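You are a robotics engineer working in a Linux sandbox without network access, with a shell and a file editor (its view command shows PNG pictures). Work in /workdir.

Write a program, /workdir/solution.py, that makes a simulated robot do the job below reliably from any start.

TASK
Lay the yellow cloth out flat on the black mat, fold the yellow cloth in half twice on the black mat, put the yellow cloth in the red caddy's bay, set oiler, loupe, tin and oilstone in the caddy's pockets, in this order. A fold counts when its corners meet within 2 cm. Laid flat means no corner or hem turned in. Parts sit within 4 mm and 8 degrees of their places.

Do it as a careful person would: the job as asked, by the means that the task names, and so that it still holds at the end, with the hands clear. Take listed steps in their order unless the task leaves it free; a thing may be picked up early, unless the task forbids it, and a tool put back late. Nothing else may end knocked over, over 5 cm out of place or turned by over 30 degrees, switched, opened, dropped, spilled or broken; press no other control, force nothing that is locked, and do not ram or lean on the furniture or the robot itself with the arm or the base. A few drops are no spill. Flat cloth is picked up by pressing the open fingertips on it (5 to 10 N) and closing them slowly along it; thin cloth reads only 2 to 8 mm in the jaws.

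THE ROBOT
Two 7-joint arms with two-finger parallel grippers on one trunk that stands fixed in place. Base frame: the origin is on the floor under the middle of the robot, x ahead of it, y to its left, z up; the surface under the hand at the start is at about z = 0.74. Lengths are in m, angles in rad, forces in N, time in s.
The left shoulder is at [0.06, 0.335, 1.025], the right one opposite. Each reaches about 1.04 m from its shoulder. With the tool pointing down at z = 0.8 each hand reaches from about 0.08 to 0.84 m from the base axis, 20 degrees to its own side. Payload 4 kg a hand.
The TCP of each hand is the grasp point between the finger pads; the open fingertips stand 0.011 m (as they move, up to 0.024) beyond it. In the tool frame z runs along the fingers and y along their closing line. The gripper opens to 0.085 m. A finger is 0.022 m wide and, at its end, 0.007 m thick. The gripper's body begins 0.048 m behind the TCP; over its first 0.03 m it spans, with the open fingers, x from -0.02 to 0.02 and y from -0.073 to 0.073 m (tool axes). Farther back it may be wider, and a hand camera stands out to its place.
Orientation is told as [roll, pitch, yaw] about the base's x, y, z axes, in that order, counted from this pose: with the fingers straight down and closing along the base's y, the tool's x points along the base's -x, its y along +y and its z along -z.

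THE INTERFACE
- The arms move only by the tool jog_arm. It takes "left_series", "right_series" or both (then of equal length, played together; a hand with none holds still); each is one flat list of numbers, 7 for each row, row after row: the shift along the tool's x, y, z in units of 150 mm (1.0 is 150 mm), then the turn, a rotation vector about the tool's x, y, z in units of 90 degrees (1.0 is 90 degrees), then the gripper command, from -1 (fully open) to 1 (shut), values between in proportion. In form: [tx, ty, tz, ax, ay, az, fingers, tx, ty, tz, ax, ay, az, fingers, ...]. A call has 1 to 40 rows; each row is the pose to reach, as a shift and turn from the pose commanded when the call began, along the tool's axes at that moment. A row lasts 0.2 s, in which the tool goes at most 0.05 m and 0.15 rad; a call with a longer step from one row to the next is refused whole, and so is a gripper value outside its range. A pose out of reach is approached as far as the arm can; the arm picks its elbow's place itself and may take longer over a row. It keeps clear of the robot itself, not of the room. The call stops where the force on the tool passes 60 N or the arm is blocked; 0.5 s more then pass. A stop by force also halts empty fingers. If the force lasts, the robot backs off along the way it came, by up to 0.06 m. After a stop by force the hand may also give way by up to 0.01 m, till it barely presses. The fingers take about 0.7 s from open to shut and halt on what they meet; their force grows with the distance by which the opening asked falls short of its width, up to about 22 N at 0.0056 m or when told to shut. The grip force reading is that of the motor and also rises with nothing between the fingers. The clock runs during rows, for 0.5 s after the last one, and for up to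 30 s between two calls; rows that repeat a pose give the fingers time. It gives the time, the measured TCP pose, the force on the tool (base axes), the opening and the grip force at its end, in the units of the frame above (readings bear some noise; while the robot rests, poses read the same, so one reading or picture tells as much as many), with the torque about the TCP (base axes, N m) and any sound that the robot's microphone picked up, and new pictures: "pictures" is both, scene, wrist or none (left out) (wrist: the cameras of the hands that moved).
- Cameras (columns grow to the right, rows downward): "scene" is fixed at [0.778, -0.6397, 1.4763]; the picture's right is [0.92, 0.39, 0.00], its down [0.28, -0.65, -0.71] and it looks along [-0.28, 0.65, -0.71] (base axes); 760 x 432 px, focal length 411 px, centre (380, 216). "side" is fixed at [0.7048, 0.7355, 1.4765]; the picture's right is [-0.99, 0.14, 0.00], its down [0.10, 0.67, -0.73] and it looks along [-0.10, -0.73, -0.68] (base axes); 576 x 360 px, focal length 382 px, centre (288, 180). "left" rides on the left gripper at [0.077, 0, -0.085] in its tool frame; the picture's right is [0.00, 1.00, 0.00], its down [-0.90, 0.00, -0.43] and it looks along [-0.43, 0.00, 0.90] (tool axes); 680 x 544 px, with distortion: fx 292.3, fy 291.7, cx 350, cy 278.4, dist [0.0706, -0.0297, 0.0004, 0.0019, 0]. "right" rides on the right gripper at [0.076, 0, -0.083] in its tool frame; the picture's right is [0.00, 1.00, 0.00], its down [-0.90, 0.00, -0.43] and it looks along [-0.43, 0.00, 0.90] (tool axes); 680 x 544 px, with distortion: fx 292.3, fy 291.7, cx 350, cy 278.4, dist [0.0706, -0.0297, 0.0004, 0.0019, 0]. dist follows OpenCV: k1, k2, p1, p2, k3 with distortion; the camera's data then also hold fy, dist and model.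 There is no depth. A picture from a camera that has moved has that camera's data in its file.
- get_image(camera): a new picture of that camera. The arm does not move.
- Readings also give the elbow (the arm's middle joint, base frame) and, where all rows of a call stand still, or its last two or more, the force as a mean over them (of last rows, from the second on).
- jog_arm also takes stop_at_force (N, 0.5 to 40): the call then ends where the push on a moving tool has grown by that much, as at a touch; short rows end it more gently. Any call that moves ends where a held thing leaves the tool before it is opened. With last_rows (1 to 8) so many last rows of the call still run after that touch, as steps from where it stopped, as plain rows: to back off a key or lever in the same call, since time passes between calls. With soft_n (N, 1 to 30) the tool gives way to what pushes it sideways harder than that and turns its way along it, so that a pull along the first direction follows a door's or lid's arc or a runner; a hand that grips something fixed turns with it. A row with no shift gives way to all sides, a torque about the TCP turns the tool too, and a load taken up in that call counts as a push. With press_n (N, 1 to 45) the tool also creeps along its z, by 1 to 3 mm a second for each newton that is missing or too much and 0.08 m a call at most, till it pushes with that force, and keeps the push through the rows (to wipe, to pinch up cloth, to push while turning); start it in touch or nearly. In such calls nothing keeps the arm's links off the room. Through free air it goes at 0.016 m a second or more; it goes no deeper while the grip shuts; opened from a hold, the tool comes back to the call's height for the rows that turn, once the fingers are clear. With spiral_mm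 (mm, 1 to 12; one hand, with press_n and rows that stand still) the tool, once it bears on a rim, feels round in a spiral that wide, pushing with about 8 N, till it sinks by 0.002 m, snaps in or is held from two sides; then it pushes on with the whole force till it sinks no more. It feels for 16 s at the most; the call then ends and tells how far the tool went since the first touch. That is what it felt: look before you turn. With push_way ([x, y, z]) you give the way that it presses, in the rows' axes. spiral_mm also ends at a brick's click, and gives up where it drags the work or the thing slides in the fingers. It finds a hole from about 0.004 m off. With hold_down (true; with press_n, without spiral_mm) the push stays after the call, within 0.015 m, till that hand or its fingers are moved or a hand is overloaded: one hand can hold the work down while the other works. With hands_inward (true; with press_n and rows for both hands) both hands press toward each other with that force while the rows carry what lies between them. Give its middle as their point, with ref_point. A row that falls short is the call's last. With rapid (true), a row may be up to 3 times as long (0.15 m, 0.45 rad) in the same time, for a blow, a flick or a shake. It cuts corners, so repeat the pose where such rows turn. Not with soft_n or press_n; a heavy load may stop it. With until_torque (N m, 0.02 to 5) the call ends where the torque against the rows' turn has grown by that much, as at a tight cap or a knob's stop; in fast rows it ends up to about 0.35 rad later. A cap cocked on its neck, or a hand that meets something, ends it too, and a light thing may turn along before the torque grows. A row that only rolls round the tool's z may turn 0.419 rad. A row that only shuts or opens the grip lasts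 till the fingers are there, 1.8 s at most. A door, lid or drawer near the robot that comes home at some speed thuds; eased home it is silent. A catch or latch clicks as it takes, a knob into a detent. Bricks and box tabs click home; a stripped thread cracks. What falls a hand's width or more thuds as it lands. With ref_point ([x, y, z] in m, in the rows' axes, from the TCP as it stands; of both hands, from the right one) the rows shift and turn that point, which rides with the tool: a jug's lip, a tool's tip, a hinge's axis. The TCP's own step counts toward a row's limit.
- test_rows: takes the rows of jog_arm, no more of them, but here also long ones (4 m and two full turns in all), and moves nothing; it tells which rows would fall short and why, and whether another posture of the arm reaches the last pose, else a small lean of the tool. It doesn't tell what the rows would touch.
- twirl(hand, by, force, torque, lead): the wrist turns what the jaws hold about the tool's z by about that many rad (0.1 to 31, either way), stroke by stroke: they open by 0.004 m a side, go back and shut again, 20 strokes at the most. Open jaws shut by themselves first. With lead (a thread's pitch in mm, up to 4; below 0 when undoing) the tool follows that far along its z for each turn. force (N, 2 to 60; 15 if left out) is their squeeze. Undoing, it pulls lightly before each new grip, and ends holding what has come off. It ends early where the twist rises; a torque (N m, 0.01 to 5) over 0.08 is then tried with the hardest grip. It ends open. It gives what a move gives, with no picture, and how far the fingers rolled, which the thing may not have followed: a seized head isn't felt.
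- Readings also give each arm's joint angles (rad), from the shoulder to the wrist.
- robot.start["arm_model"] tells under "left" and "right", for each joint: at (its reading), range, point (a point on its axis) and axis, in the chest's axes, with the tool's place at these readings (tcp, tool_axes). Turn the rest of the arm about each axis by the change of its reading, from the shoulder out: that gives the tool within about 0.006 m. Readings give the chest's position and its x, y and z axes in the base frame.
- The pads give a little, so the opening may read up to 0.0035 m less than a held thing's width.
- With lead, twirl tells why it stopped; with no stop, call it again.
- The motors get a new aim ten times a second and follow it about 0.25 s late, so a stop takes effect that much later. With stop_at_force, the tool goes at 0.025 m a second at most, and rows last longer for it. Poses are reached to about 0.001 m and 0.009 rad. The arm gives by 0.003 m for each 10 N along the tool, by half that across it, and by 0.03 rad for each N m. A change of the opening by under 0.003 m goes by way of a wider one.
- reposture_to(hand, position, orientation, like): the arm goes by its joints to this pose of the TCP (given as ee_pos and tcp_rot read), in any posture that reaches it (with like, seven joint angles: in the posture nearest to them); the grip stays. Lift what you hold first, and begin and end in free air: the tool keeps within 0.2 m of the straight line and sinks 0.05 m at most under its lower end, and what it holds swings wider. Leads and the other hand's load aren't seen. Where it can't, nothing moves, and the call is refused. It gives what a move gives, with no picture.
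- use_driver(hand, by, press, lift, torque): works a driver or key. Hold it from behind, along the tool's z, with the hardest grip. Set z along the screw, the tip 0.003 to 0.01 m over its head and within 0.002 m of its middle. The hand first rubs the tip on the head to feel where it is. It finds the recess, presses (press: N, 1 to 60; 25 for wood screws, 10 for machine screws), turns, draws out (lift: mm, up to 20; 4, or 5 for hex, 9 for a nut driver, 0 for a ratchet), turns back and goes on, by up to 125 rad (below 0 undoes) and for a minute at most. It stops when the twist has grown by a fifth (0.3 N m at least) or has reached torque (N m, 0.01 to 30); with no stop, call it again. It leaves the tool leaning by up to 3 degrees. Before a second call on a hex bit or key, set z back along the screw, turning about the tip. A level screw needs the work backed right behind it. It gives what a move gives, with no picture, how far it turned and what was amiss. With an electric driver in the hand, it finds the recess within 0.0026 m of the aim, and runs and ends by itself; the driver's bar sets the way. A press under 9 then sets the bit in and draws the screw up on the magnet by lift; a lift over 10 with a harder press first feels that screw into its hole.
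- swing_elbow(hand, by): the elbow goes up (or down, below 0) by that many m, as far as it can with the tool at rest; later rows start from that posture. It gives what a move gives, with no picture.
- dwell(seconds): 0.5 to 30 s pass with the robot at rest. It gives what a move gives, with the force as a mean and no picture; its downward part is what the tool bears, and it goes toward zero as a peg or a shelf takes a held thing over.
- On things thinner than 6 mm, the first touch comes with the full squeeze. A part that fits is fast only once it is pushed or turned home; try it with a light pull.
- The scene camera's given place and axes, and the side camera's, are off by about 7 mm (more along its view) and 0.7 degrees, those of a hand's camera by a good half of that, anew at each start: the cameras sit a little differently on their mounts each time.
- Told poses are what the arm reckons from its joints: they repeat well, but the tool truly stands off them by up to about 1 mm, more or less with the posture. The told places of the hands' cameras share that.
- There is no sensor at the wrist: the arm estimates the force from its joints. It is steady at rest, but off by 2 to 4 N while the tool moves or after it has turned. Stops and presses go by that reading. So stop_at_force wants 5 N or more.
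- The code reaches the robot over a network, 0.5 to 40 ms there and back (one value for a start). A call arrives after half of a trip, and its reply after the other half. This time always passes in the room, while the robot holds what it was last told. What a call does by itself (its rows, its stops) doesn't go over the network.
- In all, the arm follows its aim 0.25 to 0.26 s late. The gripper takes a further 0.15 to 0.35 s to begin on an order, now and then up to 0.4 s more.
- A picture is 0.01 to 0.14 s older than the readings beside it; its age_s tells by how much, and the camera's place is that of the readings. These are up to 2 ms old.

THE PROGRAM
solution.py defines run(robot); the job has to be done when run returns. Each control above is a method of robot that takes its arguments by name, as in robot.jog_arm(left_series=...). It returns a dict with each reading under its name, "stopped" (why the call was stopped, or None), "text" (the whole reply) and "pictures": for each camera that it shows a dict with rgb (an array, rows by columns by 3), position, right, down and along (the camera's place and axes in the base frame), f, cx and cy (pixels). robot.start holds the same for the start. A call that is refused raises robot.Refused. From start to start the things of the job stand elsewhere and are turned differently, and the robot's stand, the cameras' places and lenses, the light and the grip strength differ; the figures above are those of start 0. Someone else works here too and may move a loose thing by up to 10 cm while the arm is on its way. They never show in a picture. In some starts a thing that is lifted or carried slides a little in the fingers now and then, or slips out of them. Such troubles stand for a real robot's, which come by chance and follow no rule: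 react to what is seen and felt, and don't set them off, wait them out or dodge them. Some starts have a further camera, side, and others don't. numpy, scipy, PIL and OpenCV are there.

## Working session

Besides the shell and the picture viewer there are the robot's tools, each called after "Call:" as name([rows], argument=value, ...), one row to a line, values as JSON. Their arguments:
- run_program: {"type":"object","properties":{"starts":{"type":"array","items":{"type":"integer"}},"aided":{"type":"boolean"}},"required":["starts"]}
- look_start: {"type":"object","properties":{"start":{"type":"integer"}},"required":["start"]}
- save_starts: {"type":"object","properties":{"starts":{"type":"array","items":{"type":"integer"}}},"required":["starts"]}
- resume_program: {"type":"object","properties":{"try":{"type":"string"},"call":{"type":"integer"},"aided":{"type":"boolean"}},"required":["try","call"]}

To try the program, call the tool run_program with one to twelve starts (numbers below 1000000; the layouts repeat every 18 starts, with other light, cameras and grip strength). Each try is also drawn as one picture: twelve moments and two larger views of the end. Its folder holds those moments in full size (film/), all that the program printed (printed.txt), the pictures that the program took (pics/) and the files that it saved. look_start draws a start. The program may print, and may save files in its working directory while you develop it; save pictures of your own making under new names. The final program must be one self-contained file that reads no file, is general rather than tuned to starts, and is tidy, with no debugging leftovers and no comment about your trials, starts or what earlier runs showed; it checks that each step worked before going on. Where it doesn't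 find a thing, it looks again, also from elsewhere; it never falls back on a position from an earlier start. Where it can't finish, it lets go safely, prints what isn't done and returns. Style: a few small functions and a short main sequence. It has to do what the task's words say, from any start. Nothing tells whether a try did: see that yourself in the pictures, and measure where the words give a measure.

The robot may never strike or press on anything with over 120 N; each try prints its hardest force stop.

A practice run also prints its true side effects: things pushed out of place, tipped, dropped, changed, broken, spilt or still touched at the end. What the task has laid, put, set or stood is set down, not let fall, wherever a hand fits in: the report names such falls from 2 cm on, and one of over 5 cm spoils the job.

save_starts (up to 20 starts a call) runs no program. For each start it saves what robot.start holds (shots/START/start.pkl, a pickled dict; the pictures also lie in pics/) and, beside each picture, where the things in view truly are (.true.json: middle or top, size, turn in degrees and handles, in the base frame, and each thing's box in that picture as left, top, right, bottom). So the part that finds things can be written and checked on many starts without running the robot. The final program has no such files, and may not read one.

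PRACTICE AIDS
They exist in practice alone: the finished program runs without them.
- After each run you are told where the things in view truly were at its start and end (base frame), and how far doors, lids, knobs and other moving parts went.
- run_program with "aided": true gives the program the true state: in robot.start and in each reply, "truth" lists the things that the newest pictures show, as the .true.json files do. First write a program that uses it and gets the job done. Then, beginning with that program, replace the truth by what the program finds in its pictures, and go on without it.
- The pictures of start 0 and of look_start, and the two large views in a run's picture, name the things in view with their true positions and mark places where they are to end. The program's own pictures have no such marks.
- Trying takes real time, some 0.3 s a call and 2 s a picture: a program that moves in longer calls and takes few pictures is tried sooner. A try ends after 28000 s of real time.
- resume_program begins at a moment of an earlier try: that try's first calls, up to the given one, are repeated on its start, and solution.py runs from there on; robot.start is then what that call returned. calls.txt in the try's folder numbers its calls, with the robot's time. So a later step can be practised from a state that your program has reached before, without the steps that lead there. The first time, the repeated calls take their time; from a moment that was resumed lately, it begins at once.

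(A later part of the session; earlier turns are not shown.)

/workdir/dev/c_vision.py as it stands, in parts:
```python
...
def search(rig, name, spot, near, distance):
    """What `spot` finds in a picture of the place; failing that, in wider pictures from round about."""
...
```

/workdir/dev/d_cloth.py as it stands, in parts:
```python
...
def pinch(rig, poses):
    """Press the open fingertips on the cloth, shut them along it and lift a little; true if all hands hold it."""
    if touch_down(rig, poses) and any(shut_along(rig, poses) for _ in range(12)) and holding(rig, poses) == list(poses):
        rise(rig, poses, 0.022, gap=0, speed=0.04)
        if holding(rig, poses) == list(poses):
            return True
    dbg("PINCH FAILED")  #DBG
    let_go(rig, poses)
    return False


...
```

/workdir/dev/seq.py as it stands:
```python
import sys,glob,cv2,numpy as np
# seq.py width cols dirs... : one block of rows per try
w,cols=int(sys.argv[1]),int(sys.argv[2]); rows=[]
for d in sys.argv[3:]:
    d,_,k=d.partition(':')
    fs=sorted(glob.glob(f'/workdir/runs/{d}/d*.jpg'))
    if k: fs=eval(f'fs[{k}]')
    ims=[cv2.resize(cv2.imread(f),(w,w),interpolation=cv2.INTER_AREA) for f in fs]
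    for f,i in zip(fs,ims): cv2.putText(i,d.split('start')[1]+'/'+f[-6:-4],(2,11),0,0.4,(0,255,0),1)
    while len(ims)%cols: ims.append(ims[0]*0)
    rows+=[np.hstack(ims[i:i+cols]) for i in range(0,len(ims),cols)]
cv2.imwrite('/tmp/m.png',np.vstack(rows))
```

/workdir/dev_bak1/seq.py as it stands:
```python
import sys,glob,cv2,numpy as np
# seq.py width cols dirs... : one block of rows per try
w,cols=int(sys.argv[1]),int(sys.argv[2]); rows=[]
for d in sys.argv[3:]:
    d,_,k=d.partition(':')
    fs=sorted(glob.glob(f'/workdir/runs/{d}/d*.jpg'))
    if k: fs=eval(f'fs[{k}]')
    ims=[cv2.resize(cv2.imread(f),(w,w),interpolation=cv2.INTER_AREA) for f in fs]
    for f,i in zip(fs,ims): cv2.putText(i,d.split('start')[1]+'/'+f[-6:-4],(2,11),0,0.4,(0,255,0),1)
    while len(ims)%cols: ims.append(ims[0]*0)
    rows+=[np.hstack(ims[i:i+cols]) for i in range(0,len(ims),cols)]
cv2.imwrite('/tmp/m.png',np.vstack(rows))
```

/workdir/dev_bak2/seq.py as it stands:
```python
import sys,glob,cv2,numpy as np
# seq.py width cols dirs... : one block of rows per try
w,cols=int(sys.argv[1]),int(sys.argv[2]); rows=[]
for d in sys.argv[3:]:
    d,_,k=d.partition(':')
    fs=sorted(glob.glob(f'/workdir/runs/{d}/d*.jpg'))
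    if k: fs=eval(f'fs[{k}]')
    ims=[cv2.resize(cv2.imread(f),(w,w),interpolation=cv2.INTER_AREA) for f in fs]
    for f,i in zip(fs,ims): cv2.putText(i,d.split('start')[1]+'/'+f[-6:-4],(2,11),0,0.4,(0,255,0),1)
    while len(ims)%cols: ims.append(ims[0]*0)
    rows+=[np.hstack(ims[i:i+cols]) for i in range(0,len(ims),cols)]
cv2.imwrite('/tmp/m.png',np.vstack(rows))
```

Call:
run_program(starts=[0,1,2,3,4,5,6,9,12,15], aided=true)

```text
start 0: the program ran to its end; ended at 1172 s after 459 calls; force stops 0; side effects: none; picture: runs/049_start0/film.png
truly, at the start (base frame, m): yellow cloth middle [0.372, -0.053, 0.759], its own corners [[0.306, -0.125, 0.741], [0.327, -0.022, 0.741], [0.391, 0.084, 0.741], [0.299, -0.117, 0.743]], 28% lying open; black mat top [0.72, 0.195, 0.743], turned -90.0 degrees; red caddy's bay top [0.782, -0.16, 0.744], turned -90.0 degrees; black loupe middle [0.501, -0.154, 0.76], turned -86.0 degrees; small oiler middle [0.541, -0.287, 0.799], turned -167.0 degrees; marking blue tin middle [0.41, -0.278, 0.756], turned -1.0 degrees; orange oilstone middle [0.432, -0.073, 0.752], turned -144.0 degrees; blue lead middle [0.612, -0.425, 0.746]; blue plug middle [0.732, -0.383, 0.751], turned -90.0 degrees; red caddy middle [0.75, -0.16, 0.755], turned -90.0 degrees; blue plug middle [0.732, -0.467, 0.751], turned -90.0 degrees; yellow lead middle [0.612, -0.575, 0.746]; yellow plug middle [0.732, -0.533, 0.751], turned -90.0 degrees
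truly, at the end (base frame, m): yellow cloth middle [0.664, 0.175, 0.745], its own corners [[0.537, 0.02, 0.744], [0.807, 0.054, 0.744], [0.791, 0.327, 0.746], [0.552, 0.289, 0.748]], 97% lying open; black mat top [0.72, 0.195, 0.743], turned -90.0 degrees; red caddy's bay top [0.782, -0.16, 0.744], turned -90.0 degrees; black loupe middle [0.501, -0.154, 0.76], turned -86.0 degrees; small oiler middle [0.541, -0.287, 0.799], turned -167.0 degrees; marking blue tin middle [0.41, -0.278, 0.756], turned -1.0 degrees; orange oilstone middle [0.432, -0.073, 0.752], turned -144.0 degrees; red caddy middle [0.75, -0.16, 0.755], turned -90.0 degrees; door lever middle [1.072, 0.611, 1.021], turned to -0.0 degrees (shut 0.0, open 40.0)
truly, parts that move: door lever turns from 0 (shut) to 40 (open) degrees: -0 at the start, -0 to -0 on the way, -0 at the end

start 1: the program ran to its end; ended at 295 s after 128 calls; force stops 0; side effects: none; picture: runs/049_start1/film.png
truly, at the start (base frame, m): yellow cloth middle [0.387, -0.197, 0.756], its own corners [[0.313, -0.264, 0.741], [0.369, -0.156, 0.741], [0.421, -0.118, 0.762], [0.328, -0.276, 0.744]], 25% lying open; black mat top [0.67, 0.095, 0.743], turned -90.0 degrees; red caddy's bay top [0.732, -0.26, 0.744], turned -90.0 degrees; black loupe middle [0.413, -0.075, 0.76], turned -11.0 degrees; small oiler middle [0.525, -0.432, 0.799], turned 89.0 degrees; marking blue tin middle [0.468, -0.208, 0.756], turned -169.0 degrees; orange oilstone middle [0.483, -0.337, 0.752], turned 46.0 degrees; red caddy middle [0.7, -0.26, 0.755], turned -90.0 degrees; blue plug middle [0.682, -0.483, 0.751], turned -90.0 degrees; blue lead middle [0.562, -0.525, 0.746]; blue plug middle [0.682, -0.567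, 0.751], turned -90.0 degrees; yellow plug middle [0.682, -0.633, 0.751], turned -90.0 degrees; yellow lead middle [0.562, -0.675, 0.746]
truly, at the end (base frame, m): yellow cloth middle [0.715, -0.273, 0.755], its own corners [[0.796, -0.327, 0.757], [0.631, -0.222, 0.777], [0.801, -0.341, 0.766], [0.796, -0.332, 0.749]], 25% lying open; black mat top [0.67, 0.095, 0.743], turned -90.0 degrees; red caddy's bay top [0.732, -0.26, 0.744], turned -90.0 degrees; black loupe middle [0.413, -0.075, 0.76], turned -11.0 degrees; small oiler middle [0.525, -0.432, 0.799], turned 89.0 degrees; marking blue tin middle [0.468, -0.208, 0.756], turned -169.0 degrees; orange oilstone middle [0.483, -0.337, 0.752], turned 46.0 degrees; red caddy middle [0.7, -0.26, 0.755], turned -90.0 degrees; blue plug middle [0.682, -0.483, 0.751], turned -90.0 degrees
truly, parts that move: door lever turns from 0 (shut) to 40 (open) degrees: -0 at the start, -0 to -0 on the way, -0 at the end

start 2: the program ran to its end; ended at 370 s after 151 calls; force stops 0; side effects: none; picture: runs/049_start2/film.png
truly, at the start (base frame, m): yellow cloth middle [0.334, -0.142, 0.759], its own corners [[0.244, -0.186, 0.741], [0.286, -0.104, 0.741], [0.374, -0.102, 0.798], [0.284, -0.217, 0.747]], 23% lying open; black mat top [0.67, 0.145, 0.743], turned -90.0 degrees; red caddy's bay top [0.732, -0.21, 0.744], turned -90.0 degrees; black loupe middle [0.393, -0.063, 0.76], turned 61.0 degrees; small oiler middle [0.48, -0.301, 0.799], turned 100.0 degrees; marking blue tin middle [0.507, -0.151, 0.756], turned 82.0 degrees; orange oilstone middle [0.417, -0.225, 0.752], turned -25.0 degrees; red caddy middle [0.7, -0.21, 0.755], turned -90.0 degrees; blue lead middle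 [0.562, -0.475, 0.746]; blue plug middle [0.682, -0.433, 0.751], turned -90.0 degrees; blue plug middle [0.682, -0.517, 0.751], turned -90.0 degrees
truly, at the end (base frame, m): yellow cloth middle [0.721, -0.207, 0.759], its own corners [[0.796, -0.29, 0.749], [0.67, -0.082, 0.776], [0.785, -0.291, 0.768], [0.793, -0.305, 0.774]], 26% lying open; black mat top [0.67, 0.145, 0.743], turned -90.0 degrees; red caddy's bay top [0.732, -0.21, 0.744], turned -90.0 degrees; black loupe middle [0.393, -0.063, 0.76], turned 61.0 degrees; small oiler middle [0.48, -0.301, 0.799], turned 100.0 degrees; marking blue tin middle [0.507, -0.151, 0.756], turned 82.0 degrees; orange oilstone middle [0.417, -0.225, 0.752], turned -25.0 degrees; red caddy middle [0.7, -0.21, 0.755], turned -90.0 degrees; blue plug middle [0.682, -0.433, 0.751], turned -90.0 degrees
truly, parts that move: door lever turns from 0 (shut) to 40 (open) degrees: -0 at the start, -0 to -0 on the way, -0 at the end

start 3: the program ran to its end; ended at 452 s after 192 calls; force stops 0; side effects: none; picture: runs/049_start3/film.png
truly, at the start (base frame, m): yellow cloth middle [0.337, -0.179, 0.756], its own corners [[0.263, -0.23, 0.741], [0.301, -0.14, 0.741], [0.37, -0.068, 0.761], [0.303, -0.265, 0.741]], 25% lying open; black mat top [0.72, 0.095, 0.743], turned -90.0 degrees; red caddy's bay top [0.782, -0.26, 0.744], turned -90.0 degrees; black loupe middle [0.528, -0.195, 0.76], turned -29.0 degrees; small oiler middle [0.474, -0.399, 0.799], turned 82.0 degrees; marking blue tin middle [0.449, -0.262, 0.756], turned -29.0 degrees; orange oilstone middle [0.459, -0.115, 0.752], turned -27.0 degrees; red caddy middle [0.75, -0.26, 0.755], turned -90.0 degrees
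truly, at the end (base frame, m): yellow cloth middle [0.752, -0.225, 0.764], its own corners [[0.827, -0.346, 0.754], [0.764, -0.177, 0.77], [0.775, -0.139, 0.754], [0.818, -0.334, 0.745]], 30% lying open; black mat top [0.72, 0.095, 0.743], turned -90.0 degrees; red caddy's bay top [0.782, -0.26, 0.744], turned -90.0 degrees; black loupe middle [0.528, -0.195, 0.76], turned -29.0 degrees; small oiler middle [0.474, -0.399, 0.799], turned 82.0 degrees; marking blue tin middle [0.449, -0.262, 0.756], turned -29.0 degrees; orange oilstone middle [0.459, -0.115, 0.752], turned -27.0 degrees; red caddy middle [0.75, -0.26, 0.755], turned -90.0 degrees; blue plug middle [0.732, -0.483, 0.751], turned -90.0 degrees; blue lead middle [0.612, -0.525, 0.746]
truly, parts that move: door lever turns from 0 (shut) to 40 (open) degrees: -0 at the start, -0 to -0 on the way, -0 at the end

start 4: the program ran to its end; ended at 325 s after 146 calls; force stops 0; side effects: none; picture: runs/049_start4/film.png
truly, at the start (base frame, m): yellow cloth middle [0.44, -0.102, 0.763], its own corners [[0.375, -0.172, 0.746], [0.403, -0.075, 0.741], [0.476, -0.055, 0.747], [0.424, -0.202, 0.749]], 20% lying open; black mat top [0.72, 0.195, 0.743], turned -90.0 degrees; red caddy's bay top [0.782, -0.16, 0.744], turned -90.0 degrees; black loupe middle [0.497, -0.034, 0.76], turned -74.0 degrees; small oiler middle [0.387, -0.301, 0.799], turned -36.0 degrees; marking blue tin middle [0.549, -0.114, 0.756], turned 63.0 degrees; orange oilstone middle [0.384, -0.004, 0.752], turned -59.0 degrees; red caddy middle [0.75, -0.16, 0.755], turned -90.0 degrees; blue lead middle [0.612, -0.425, 0.746]; blue plug middle [0.732, -0.383, 0.751], turned -90.0 degrees
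truly, at the end (base frame, m): yellow cloth middle [0.694, 0.161, 0.746], its own corners [[0.842, 0.099, 0.744], [0.838, 0.09, 0.749], [0.552, 0.094, 0.762], [0.559, 0.118, 0.754]], 50% lying open; black mat top [0.72, 0.195, 0.743], turned -90.0 degrees; red caddy's bay top [0.782, -0.16, 0.744], turned -90.0 degrees; black loupe middle [0.497, -0.034, 0.76], turned -74.0 degrees; small oiler middle [0.387, -0.301, 0.799], turned -36.0 degrees; marking blue tin middle [0.549, -0.114, 0.756], turned 63.0 degrees; orange oilstone middle [0.384, -0.004, 0.752], turned -59.0 degrees; red caddy middle [0.75, -0.16, 0.755], turned -90.0 degrees

start 5: the program ran to its end; ended at 1339 s after 476 calls; force stops 0; side effects: none; picture: runs/049_start5/film.png
truly, at the start (base frame, m): yellow cloth middle [0.45, -0.132, 0.758], its own corners [[0.361, -0.167, 0.741], [0.409, -0.091, 0.741], [0.519, -0.039, 0.743], [0.396, -0.17, 0.742]], 24% lying open; black mat top [0.72, 0.195, 0.743], turned -90.0 degrees; red caddy's bay top [0.782, -0.16, 0.744], turned -90.0 degrees; black loupe middle [0.476, -0.024, 0.76], turned 109.0 degrees; small oiler middle [0.556, -0.087, 0.799], turned 7.0 degrees; marking blue tin middle [0.432, -0.285, 0.756], turned 38.0 degrees; orange oilstone middle [0.699, -0.329, 0.752], turned -23.0 degrees; red caddy middle [0.75, -0.16, 0.755], turned -90.0 degrees; blue lead middle [0.612, -0.425, 0.746]; blue plug middle [0.732, -0.383, 0.751], turned -90.0 degrees; blue plug middle [0.732, -0.467, 0.751], turned -90.0 degrees
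truly, at the end (base frame, m): yellow cloth middle [0.667, 0.164, 0.749], its own corners [[0.746, 0.268, 0.744], [0.543, 0.299, 0.75], [0.542, 0.044, 0.756], [0.764, 0.04, 0.763]], 74% lying open; black mat top [0.72, 0.195, 0.743], turned -90.0 degrees; red caddy's bay top [0.782, -0.16, 0.744], turned -90.0 degrees; black loupe middle [0.476, -0.024, 0.76], turned 109.0 degrees; small oiler middle [0.556, -0.087, 0.799], turned 7.0 degrees; marking blue tin middle [0.432, -0.285, 0.756], turned 38.0 degrees; orange oilstone middle [0.699, -0.329, 0.752], turned -23.0 degrees; red caddy middle [0.75, -0.16, 0.755], turned -90.0 degrees
truly, parts that move: door lever turns from 0 (shut) to 40 (open) degrees: -0 at the start, -0 to -0 on the way, -0 at the end

start 6: the program ran to its end; ended at 249 s after 99 calls; force stops 0; side effects: none; picture: runs/049_start6/film.png
truly, at the start (base frame, m): yellow cloth middle [0.417, -0.085, 0.758], its own corners [[0.355, -0.151, 0.741], [0.395, -0.045, 0.741], [0.444, -0.044, 0.78], [0.365, -0.158, 0.743]], 23% lying open; black mat top [0.72, 0.245, 0.743], turned -90.0 degrees; red caddy's bay top [0.782, -0.11, 0.744], turned -90.0 degrees; black loupe middle [0.451, 0.103, 0.76], turned -88.0 degrees; small oiler middle [0.48, -0.075, 0.799], turned 11.0 degrees; marking blue tin middle [0.571, -0.212, 0.756], turned -98.0 degrees; orange oilstone middle [0.567, -0.019, 0.752], turned -36.0 degrees; blue lead middle [0.612, -0.375, 0.746]; red caddy middle [0.75, -0.11, 0.755], turned -90.0 degrees; blue plug middle [0.732, -0.333, 0.751], turned -90.0 degrees; yellow lead middle [0.612, -0.525, 0.746]; yellow plug middle [0.732, -0.483, 0.751], turned -90.0 degrees
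truly, at the end (base frame, m): yellow cloth middle [0.711, 0.207, 0.746], its own corners [[0.849, 0.134, 0.744], [0.578, 0.136, 0.756], [0.571, 0.146, 0.744], [0.849, 0.141, 0.744]], 49% lying open; black mat top [0.72, 0.245, 0.743], turned -90.0 degrees; red caddy's bay top [0.782, -0.11, 0.744], turned -90.0 degrees; black loupe middle [0.451, 0.103, 0.76], turned -88.0 degrees; small oiler middle [0.48, -0.075, 0.799], turned 11.0 degrees; marking blue tin middle [0.571, -0.212, 0.756], turned -98.0 degrees; orange oilstone middle [0.567, -0.019, 0.752], turned -36.0 degrees; red caddy middle [0.75, -0.11, 0.755], turned -90.0 degrees
truly, parts that move: door lever turns from 0 (shut) to 40 (open) degrees: -0 at the start, -0 to -0 on the way, -0 at the end

start 9: the program ran to its end; ended at 1077 s after 453 calls; force stops 0; side effects: none; picture: runs/049_start9/film.png
truly, at the start (base frame, m): yellow cloth middle [0.379, -0.13, 0.755], its own corners [[0.304, -0.185, 0.741], [0.339, -0.092, 0.741], [0.421, -0.088, 0.771], [0.358, -0.227, 0.743]], 24% lying open; black mat top [0.72, 0.095, 0.743], turned -90.0 degrees; red caddy's bay top [0.782, -0.26, 0.744], turned -90.0 degrees; black loupe middle [0.479, 0.055, 0.76], turned -4.0 degrees; small oiler middle [0.398, -0.283, 0.799], turned 116.0 degrees; marking blue tin middle [0.54, -0.157, 0.756], turned 31.0 degrees; orange oilstone middle [0.525, -0.259, 0.752], turned 44.0 degrees; blue lead middle [0.612, -0.525, 0.746]; blue plug middle [0.732, -0.483, 0.751], turned -90.0 degrees; red caddy middle [0.75, -0.26, 0.755], turned -90.0 degrees; blue plug middle [0.732, -0.567, 0.751], turned -90.0 degrees; yellow plug middle [0.732, -0.633, 0.751], turned -90.0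 degrees; yellow lead middle [0.612, -0.675, 0.746]; yellow plug middle [0.732, -0.717, 0.751], turned -90.0 degrees
truly, at the end (base frame, m): yellow cloth middle [0.657, 0.061, 0.748], its own corners [[0.539, -0.073, 0.744], [0.761, -0.066, 0.76], [0.78, 0.198, 0.761], [0.538, 0.21, 0.744]], 86% lying open; black mat top [0.72, 0.095, 0.743], turned -90.0 degrees; red caddy's bay top [0.782, -0.26, 0.744], turned -90.0 degrees; black loupe middle [0.479, 0.055, 0.76], turned -4.0 degrees; small oiler middle [0.398, -0.283, 0.799], turned 116.0 degrees; marking blue tin middle [0.54, -0.157, 0.756], turned 31.0 degrees; orange oilstone middle [0.525, -0.259, 0.752], turned 44.0 degrees; red caddy middle [0.75, -0.26, 0.755], turned -90.0 degrees
truly, parts that move: door lever turns from 0 (shut) to 40 (open) degrees: -0 at the start, -0 to -0 on the way, -0 at the end

start 12: the program ran to its end; ended at 571 s after 225 calls; force stops 0; side effects: none; picture: runs/049_start12/film.png
truly, at the start (base frame, m): yellow cloth middle [0.379, -0.676, 0.765], its own corners [[0.319, -0.703, 0.741], [0.355, -0.625, 0.741], [0.404, -0.618, 0.784], [0.318, -0.728, 0.743]], 22% lying open; black mat top [0.67, -0.355, 0.743], turned -90.0 degrees; red caddy's bay top [0.732, -0.71, 0.744], turned -90.0 degrees; black loupe middle [0.391, -0.594, 0.76], turned -40.0 degrees; small oiler middle [0.386, -0.829, 0.799], turned 84.0 degrees; marking blue tin middle [0.505, -0.611, 0.756], turned 117.0 degrees; orange oilstone middle [0.421, -0.702, 0.752], turned -179.0 degrees; red caddy middle [0.7, -0.71, 0.755], turned -90.0 degrees
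truly, at the end (base frame, m): yellow cloth middle [0.641, -0.251, 0.746], its own corners [[0.496, -0.307, 0.752], [0.497, -0.322, 0.76], [0.792, -0.319, 0.748], [0.788, -0.297, 0.744]], 51% lying open; black mat top [0.67, -0.355, 0.743], turned -90.0 degrees; red caddy's bay top [0.732, -0.71, 0.744], turned -90.0 degrees; black loupe middle [0.391, -0.595, 0.76], turned -39.0 degrees; small oiler middle [0.386, -0.829, 0.799], turned 84.0 degrees; marking blue tin middle [0.505, -0.611, 0.756], turned 117.0 degrees; orange oilstone middle [0.421, -0.702, 0.752], turned -179.0 degrees; door lever middle [1.022, 0.062, 1.021], turned to -0.0 degrees (shut 0.0, open 40.0)
truly, parts that move: door lever turns from 0 (shut) to 40 (open) degrees: -0 at the start, -0 to -0 on the way, -0 at the end

start 15: the program ran to its end; ended at 812 s after 368 calls; force stops 0; side effects: wiper is still touched; picture: runs/049_start15/film.png
truly, at the start (base frame, m): yellow cloth middle [0.35, -0.057, 0.756], its own corners [[0.268, -0.088, 0.741], [0.335, -0.007, 0.741], [0.388, -0.027, 0.777], [0.31, -0.157, 0.742]], 25% lying open; black mat top [0.67, 0.195, 0.743], turned -90.0 degrees; red caddy's bay top [0.732, -0.16, 0.744], turned -90.0 degrees; black loupe middle [0.272, -0.116, 0.76], turned 148.0 degrees; small oiler middle [0.511, -0.274, 0.799], turned -48.0 degrees; marking blue tin middle [0.49, -0.125, 0.756], turned -164.0 degrees; orange oilstone middle [0.419, -0.019, 0.752], turned -60.0 degrees; red caddy middle [0.7, -0.16, 0.755], turned -90.0 degrees; blue lead middle [0.562, -0.425, 0.746]; blue plug middle [0.682, -0.383, 0.751], turned -90.0 degrees; blue plug middle [0.682, -0.467, 0.751], turned -90.0 degrees
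truly, at the end (base frame, m): yellow cloth middle [0.643, 0.179, 0.746], its own corners [[0.78, 0.111, 0.746], [0.502, 0.124, 0.748], [0.502, 0.108, 0.746], [0.763, 0.113, 0.765]], 51% lying open; black mat top [0.67, 0.195, 0.743], turned -90.0 degrees; red caddy's bay top [0.732, -0.16, 0.744], turned -90.0 degrees; black loupe middle [0.271, -0.116, 0.76], turned 148.0 degrees; small oiler middle [0.511, -0.274, 0.799], turned -48.0 degrees; marking blue tin middle [0.49, -0.125, 0.756], turned -164.0 degrees; orange oilstone middle [0.419, -0.019, 0.752], turned -60.0 degrees; red caddy middle [0.7, -0.16, 0.755], turned -90.0 degrees
truly, parts that move: door lever turns from 0 (shut) to 40 (open) degrees: -0 at the start, -0 to -0 on the way, -0 at the end
```

```bash
cd /workdir; cat > dev/ev.py <<'E'
import sys,glob,re
# ev.py run : one line of events per try
for f in sorted(glob.glob(f'/workdir/runs/{sys.argv[1]}*/log.txt')):
    out=[]; L=open(f).read().split('\n')
    for i,l in enumerate(L):
        if l.startswith('CLOTH'):
            m=re.match(r'CLOTH (\S*).*\]\] (\S+)',l); out.append(f'|{float(m[2])*100:.0f} {m[1]}')
            s=re.search(r'spread (\S+)',l)
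            if s and m[1] in('stow','end','bad'): out.append(f'<{float(s[1])*1000:.0f}>')
        elif l.startswith('PINCH FAILED'): out.append('FAIL')
        elif l.startswith(('SLIP','UNWIND')): out.append(l.split()[0])
        elif l.startswith('DONE'): out.append(l)
        elif re.match(r'^\S*(Error|Failure|Refused)',l): out.append(l[:90])
        elif ' MISS ' in l and 'stopped' not in l: out.append('MISS'+l.split()[0])
        elif "'press_n'" in l and 'stopped' not in l: out.append('('+','.join(f'{float(g)*1000:.0f}' for g in re.findall(r'gap=(\S+)',l))+')')
    t=re.findall(r't=(\S+) real=(\d+)','\n'.join(L))
    print(f.split('/')[3][4:].replace('start','s'),' '.join(out).replace(' (','('),t[-1] if t else '')
E
python3 dev/ev.py 049
```

```text
s0 |28 one(2) |45 far(2,3) MISS#49 |33 far(2,3) MISS#60 |39 far(0,2) FAIL MISS#72 |39 far(7,2) MISS#80 MISS#84 |35 one(2) MISS#91 |28 far(2,3) MISS#104 |37 far(2,4) MISS#115 MISS#117 MISS#119 |30 far(2,2) MISS#127 |23 hem(2,2) MISS#138 SLIP |33 far(2,2) MISS#151 |26 one(2) MISS#162 |33 far(2,3) MISS#175 |41 hem(0,3) FAIL MISS#188 |42 far(2,2) MISS#197 |50 far(2,2) MISS#208 |36 hem(2,2) MISS#219 |45 one(2) MISS#232 |40 far(2,4) MISS#244 |46 hem(3,2) MISS#255 |72 hem(2,4) MISS#267 |82 drag |82 drag |98 drag |98 hem(0,4) FAIL MISS#309 |97 drag |98 drag |98 hem(4,4) MISS#336 |90 drag |95 drag |98 drag |98 hem(2,2) MISS#376 |85 drag |85 drag |98 drag |98 hem(2,2) MISS#417 MISS#421 |85 drag |86 drag |97 drag |98 hem(0,3) FAIL MISS#459 <run_path>.Failure: the cloth could not be laid flat ('1172.0', '3375')
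s1 |25 one(2) MISS#32 |33 far(2,3) MISS#46 |45 hem(2,2) MISS#58 |84 drag |98 drag |100 fold1(2,2) MISS#88 |51 fold2(2,2) |29 stow <213>(4) MISS#123 |25 bad <208> <run_path>.Failure: the cloth could not be folded and stowed ('294.6', '820')
s12 |22 one FAIL |22 one(4) |20 one(2) MISS#55 |40 hem(1,2) MISS#67 SLIP |40 far(3,2) MISS#80 |50 one(1) MISS#91 |33 far(2,2) MISS#104 |39 hem(2,2) MISS#117 MISS#119 MISS#121 |75 hem(2,0) FAIL MISS#131 |73 hem(2,2) MISS#140 |78 hem(3,2) MISS#153 |84 drag |97 drag |99 drag |98 hem(2,2) MISS#190 |86 drag |88 drag |99 fold1(2,2) MISS#222 <run_path>.Failure: the arms would have met ('571.2', '1700')
s15 |25 one(5) |32 far(2,2) MISS#46 |44 hem(2,2) MISS#57 |81 drag |98 drag |100 hem(4,3) MISS#86 |87 drag |99 drag |99 hem(2,4) FAIL |95 drag |99 drag |99 hem(2,3) MISS#141 |84 drag |100 drag |98 hem(2,2) MISS#170 |84 drag |98 drag |100 hem(2,2) MISS#197 |86 drag |99 drag |100 hem(2,2) MISS#224 |85 drag |99 drag |96 hem(2,3) MISS#253 |83 drag |99 drag |100 hem(2,2) MISS#280 |80 drag |91 drag |99 hem(2,2) MISS#311 |89 drag |98 drag |100 hem(2,2) MISS#338 |82 drag |99 drag |100 fold1(2,2) MISS#365 <run_path>.Failure: the arms would have met ('811.9', '2141')
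s2 |23 one(2) MISS#32 |41 far(0,2) FAIL MISS#47 |41 far(2,2) MISS#54 |38 hem(2,7) MISS#65 |73 hem(2,2) MISS#76 |88 drag |94 drag |100 drag |100 fold1(2,2) MISS#115 |50 fold2(2,2) |27 stow <14>(3) |26 bad <255> <run_path>.Failure: the cloth could not be folded and stowed ('369.6', '1068')
s3 |25 one(2) |41 far(1,2) MISS#48 |40 hem(2,0) FAIL MISS#60 |41 hem(2,3) MISS#67 |64 hem(1,8) MISS#78 |80 drag |88 drag |97 drag |100 hem(2,2) MISS#118 |93 drag |97 drag |100 drag |100 fold1(2,2) MISS#157 |51 fold2(2,2) MISS#169 |28 stow <208>(2) MISS#187 |30 bad <213> <run_path>.Failure: the cloth could not be folded and stowed ('452.0', '1157')
s4 |20 one(2) |48 far(1,2) MISS#46 |46 hem(1,2) MISS#57 |80 drag |84 drag |99 hem(0,2) FAIL MISS#90 |97 drag |97 drag |100 hem(0,2) FAIL MISS#115 |98 drag |99 drag |99 fold1(2,2) MISS#143 <run_path>.Failure: the arms would have met ('324.7', '808')
s5 |24 one(2) MISS#30 |32 far(2,3) MISS#44 |40 hem(4,0) FAIL MISS#56 |42 far(7,2) MISS#63 MISS#67 |35 far(2,2) MISS#74 |37 one(4) MISS#85 |34 far(2,3) MISS#98 |51 hem(4,2) MISS#109 |74 hem(2,3) |76 hem(2,2) MISS#133 |77 hem(2,2) MISS#144 |78 hem(2,2) |77 hem(3,3) MISS#167 |77 hem(2,2) MISS#180 |77 hem(2,2) MISS#191 |77 hem(2,2) MISS#202 |75 hem(4,2) MISS#213 |77 hem(2,4) MISS#224 |76 hem(3,2) MISS#235 |75 hem(2,2) MISS#247 |75 hem(2,3) MISS#258 |75 hem(2,3) |76 hem(2,3) MISS#281 |76 hem(2,2) MISS#292 |76 hem(3,0) FAIL MISS#304 |75 hem(2,4) |77 hem(2,2) MISS#323 |76 hem(2,4) MISS#335 |78 hem(2,3) MISS#347 |80 hem(2,3) MISS#360 |78 hem(2,3) MISS#371 |77 hem(2,3) MISS#382 |77 hem(2,5) MISS#393 |74 hem(2,5) MISS#404 |79 hem(2,5) MISS#415 |78 hem(2,3) MISS#426 |79 hem(2,5) MISS#437 |76 hem(2,3) MISS#448 |78 hem(2,3) MISS#460 |77 hem(2,3) MISS#472 <run_path>.Failure: the cloth could not be laid flat ('1339.0',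 '4173')
s6 |23 one(3) MISS#32 |32 far(0,2) FAIL MISS#47 |32 far(2,5) MISS#54 |40 hem(2,2) MISS#65 |85 drag |85 drag |99 fold1(4,3) MISS#96 <run_path>.Failure: the arms would have met ('249.4', '784')
s9 |24 one(9) |43 far(2,2) MISS#46 |47 hem(1,3) MISS#57 |45 far(1,4) MISS#68 MISS#70 MISS#72 |33 far(2,2) MISS#80 |35 one(2) MISS#91 |40 far(2,9) MISS#103 |52 hem(1,2) MISS#114 FAIL |52 far(3,3) MISS#125 |49 far(2,3) MISS#136 |35 hem(2,2) MISS#148 |67 hem(2,2) MISS#159 |81 drag |96 drag |97 drag |97 hem(2,2) MISS#198 |81 drag |98 drag |99 hem(2,2) MISS#229 |81 drag |98 drag |98 hem(2,2) MISS#261 |82 drag |98 drag |98 hem(2,2) |82 drag |98 drag |99 hem(2,2) |82 drag |99 drag |98 hem(2,2) MISS#354 |84 drag |99 drag |99 hem(2,2) |82 drag |98 drag |100 hem(2,2) MISS#417 |80 drag |98 drag |97 hem(2,2) MISS#449 <run_path>.Failure: the cloth could not be laid flat ('1076.6', '3054')
```

```bash
cd /workdir; for s in 0 9 15 4 3; do echo s$s; grep -E "^(FLAT|CLOTH)" runs/049_start$s/log.txt | paste - - | awk '$2>0.96' | sed -E 's/CLOTH (\S+ \S*) ?\[\[.*\]\]/\1/; s/spread.*#/#/' | head -7 | cut -c1-150; done; grep -hE "^(STRIP|PACKET|HELD|PULL|CLOTH (fold2|stow|bad))" runs/049_start{1,2,3}/log.txt | cut -c1-210
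```

```text
s0
FLAT? 0.997 [0.271 0.289 0.246 0.29 ] True	drag -1 0.98 0.756 hems [0.272, 0.288, 0.243, 0.266] #293
FLAT? 1.001 [0.274 0.292 0.248 0.286] False	hem 0.6 0.98 0.76 hems [0.274, 0.292, 0.245, 0.263] #303
FLAT? 0.987 [0.27  0.278 0.242 0.285] False	drag 1 0.97 0.761 hems [0.272, 0.279, 0.242, 0.267] #311
FLAT? 0.997 [0.274 0.283 0.248 0.284] True	drag -1 0.98 0.761 hems [0.274, 0.283, 0.245, 0.267] #321
FLAT? 1.005 [0.273 0.288 0.247 0.291] False	hem 0.7 0.98 0.76 hems [0.275, 0.288, 0.245, 0.267] #331
FLAT? 0.971 [0.269 0.286 0.245 0.284] False	drag 1 0.95 0.76 hems [0.27, 0.287, 0.243, 0.261] #350
FLAT? 1.0 [0.271 0.284 0.245 0.293] True	drag -1 0.98 0.758 hems [0.27, 0.288, 0.246, 0.267] #360
s9
FLAT? 0.982 [0.277 0.265 0.274 0.285] True	drag 1 0.96 0.763 hems [0.251, 0.265, 0.267, 0.286] #173
FLAT? 0.994 [0.256 0.285 0.275 0.293] True	drag -1 0.97 0.763 hems [0.25, 0.263, 0.267, 0.293] #183
FLAT? 0.998 [0.277 0.266 0.272 0.295] True	hem 0.3 0.97 0.763 hems [0.251, 0.265, 0.267, 0.292] #193
FLAT? 1.006 [0.256 0.288 0.272 0.295] True	drag -1 0.98 0.763 hems [0.252, 0.265, 0.264, 0.292] #214
FLAT? 1.008 [0.274 0.271 0.271 0.296] True	hem 0.3 0.99 0.763 hems [0.251, 0.267, 0.265, 0.293] #224
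FLAT? 1.011 [0.276 0.267 0.268 0.298] True	drag -1 0.98 0.763 hems [0.251, 0.263, 0.262, 0.296] #245
FLAT? 1.008 [0.274 0.271 0.269 0.296] True	hem 0.4 0.98 0.763 hems [0.251, 0.266, 0.263, 0.295] #255
s15
FLAT? 1.009 [0.298 0.265 0.287 0.265] True	drag -1 0.98 0.762 hems [0.269, 0.294, 0.257, 0.286] #73
FLAT? 1.012 [0.297 0.267 0.281 0.27 ] True	hem 0.8 1.0 0.763 hems [0.273, 0.296, 0.26, 0.284] #81
FLAT? 1.012 [0.296 0.265 0.29  0.268] True	drag -1 0.99 0.763 hems [0.27, 0.296, 0.261, 0.283] #102
FLAT? 1.016 [0.298 0.263 0.288 0.273] True	hem 0.3 0.99 0.763 hems [0.272, 0.297, 0.262, 0.281] #110
FLAT? 0.962 [0.295 0.27  0.269 0.269] True	drag 1 0.95 0.768 hems [0.265, 0.294, 0.262, 0.268] #119
FLAT? 1.026 [0.299 0.265 0.292 0.275] True	hem 0.3 0.99 0.763 hems [0.276, 0.297, 0.261, 0.286] #135
FLAT? 1.018 [0.295 0.268 0.289 0.274] True	drag -1 1.0 0.763 hems [0.276, 0.296, 0.259, 0.286] #157
s4
FLAT? 1.008 [0.272 0.286 0.274 0.284] True	hem 1.9 0.99 0.761 hems [0.274, 0.283, 0.265, 0.288] #83
FLAT? 0.975 [0.273 0.27  0.273 0.28 ] True	drag 1 0.97 0.759 hems [0.273, 0.265, 0.267, 0.285] #92
FLAT? 1.018 [0.275 0.292 0.277 0.284] True	hem 0.3 1.0 0.759 hems [0.276, 0.286, 0.27, 0.288] #108
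FLAT? 0.996 [0.273 0.286 0.268 0.283] True	drag 1 0.98 0.759 hems [0.269, 0.279, 0.269, 0.285] #117
FLAT? 1.008 [0.276 0.288 0.276 0.285] True	drag -1 0.99 0.759 hems [0.275, 0.283, 0.271, 0.288] #127
FLAT? 1.017 [0.276 0.293 0.276 0.287] True	fold1  0.99 0.758 hems [0.276, 0.29, 0.272, 0.29] #137
s3
FLAT? 0.982 [0.279 0.264 0.278 0.267] True	drag -1 0.97 0.765 hems [0.269, 0.259, 0.253, 0.249] #102
FLAT? 1.0 [0.274 0.29  0.274 0.277] True	hem 0.7 1.0 0.757 hems [0.268, 0.266, 0.277, 0.287] #112
FLAT? 0.985 [0.247 0.291 0.266 0.3  ] False	drag 1 0.97 0.757 hems [0.245, 0.27, 0.253, 0.291] #132
FLAT? 1.013 [0.274 0.293 0.274 0.294] True	drag -1 1.0 0.753 hems [0.275, 0.294, 0.276, 0.29] #142
FLAT? 1.02 [0.273 0.292 0.276 0.297] True	fold1  1.0 0.753 hems [0.275, 0.295, 0.276, 0.291] #152
fold2  0.28 0.778 hems [0.208, 0.198, 0.018, 0.022] #181
bad  0.3 0.805 hems [0.18, 0.04, 0.2, 0.015] #192	
STRIP? 0.521 [0.274 0.144 0.282 0.146] [0.154 0.286]
CLOTH fold2 [[0.778, 0.053, 0.745], [0.503, 0.064, 0.746], [0.502, 0.053, 0.744], [0.777, 0.046, 0.745]] 0.51 0.76 hems [0.275, 0.011, 0.275, 0.007] spread 0.276 #94
HELD far [[640, 194], [625, 59]] [[627, 64, 2], [437, 208, 23], [430, 58, 155], [624, 57, 1]]
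PULL 0.8221724259815232 -1.2854309020508763
PULL -1.2854309020508763 -1.5058158533813086
PACKET? 0.291 [0.14  0.153 0.146 0.15 ] [0.159 0.161]
CLOTH stow [[0.627, 0.064, 0.745], [0.482, 0.205, 0.744], [0.626, 0.048, 0.751], [0.624, 0.056, 0.745]] 0.29 0.769 hems [0.202, 0.213, 0.008, 0.009] spread 0.213 #117
PACKET? 0.253 [0.16  0.141 0.153 0.111] [0.165 0.145]
CLOTH bad [[0.796, -0.327, 0.757], [0.631, -0.222, 0.777], [0.801, -0.341, 0.766], [0.796, -0.332, 0.749]] 0.25 0.777 hems [0.196, 0.208, 0.01, 0.005] spread 0.208 #128
STRIP? 0.519 [0.3   0.135 0.304 0.132] [0.143 0.307]
CLOTH fold2 [[0.792, 0.068, 0.751], [0.79, 0.07, 0.749], [0.492, 0.083, 0.747], [0.496, 0.068, 0.744]] 0.5 0.758 hems [0.003, 0.298, 0.016, 0.296] spread 0.3 #121
HELD far [[663, 182], [644, 58]] [[640, 54, 7], [642, 60, 6], [435, 78, 154], [432, 75, 156]]
PULL 2.914619733311238 1.6140763430892673
PULL 1.6140763430892673 -1.3915166489492108
PULL -1.3915166489492108 -1.5367196514654378
PACKET? 0.27 [0.148 0.136 0.132 0.142] [0.151 0.159]
CLOTH stow [[0.64, 0.053, 0.744], [0.643, 0.059, 0.745], [0.634, 0.062, 0.754], [0.642, 0.051, 0.771]] 0.27 0.776 hems [0.007, 0.009, 0.014, 0.003] spread 0.014 #141
PACKET? 0.256 [0.203 0.122 0.185 0.119] [0.117 0.252]
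CLOTH bad [[0.796, -0.29, 0.749], [0.67, -0.082, 0.776], [0.785, -0.291, 0.768], [0.793, -0.305, 0.774]] 0.26 0.791 hems [0.243, 0.239, 0.016, 0.015] spread 0.255 #151
STRIP? 0.521 [0.299 0.137 0.302 0.136] [0.144 0.306]
CLOTH fold2 [[0.546, 0.013, 0.749], [0.549, 0.031, 0.746], [0.843, 0.027, 0.757], [0.837, 0.012, 0.764]] 0.51 0.764 hems [0.018, 0.294, 0.016, 0.291] spread 0.297 #163
HELD far [[707, 151], [694, 30]] [[480, 16, 156], [459, 144, 42], [695, 30, 2], [682, 17, 6]]
PULL -0.10649317967393028 -0.41254572640167037
PACKET? 0.298 [0.152 0.128 0.153 0.149] [0.158 0.17 ]
CLOTH stow [[0.703, 0.024, 0.756], [0.562, 0.177, 0.775], [0.695, 0.03, 0.745], [0.682, 0.018, 0.749]] 0.28 0.778 hems [0.208, 0.198, 0.018, 0.022] spread 0.208 #181
PACKET? 0.301 [0.059 0.224 0.116 0.212] [0.149 0.247]
CLOTH bad [[0.827, -0.346, 0.754], [0.764, -0.177, 0.77], [0.775, -0.139, 0.754], [0.818, -0.334, 0.745]] 0.3 0.805 hems [0.18, 0.04, 0.2, 0.015] spread 0.213 #192
```

```bash
cd /workdir; python3 dev/seq.py 280 5 049_start1:-4: 049_start2:-4: 049_start3:-4: 049_start5:8:13 049_start9:-5: 
```

```text
(no output)
```

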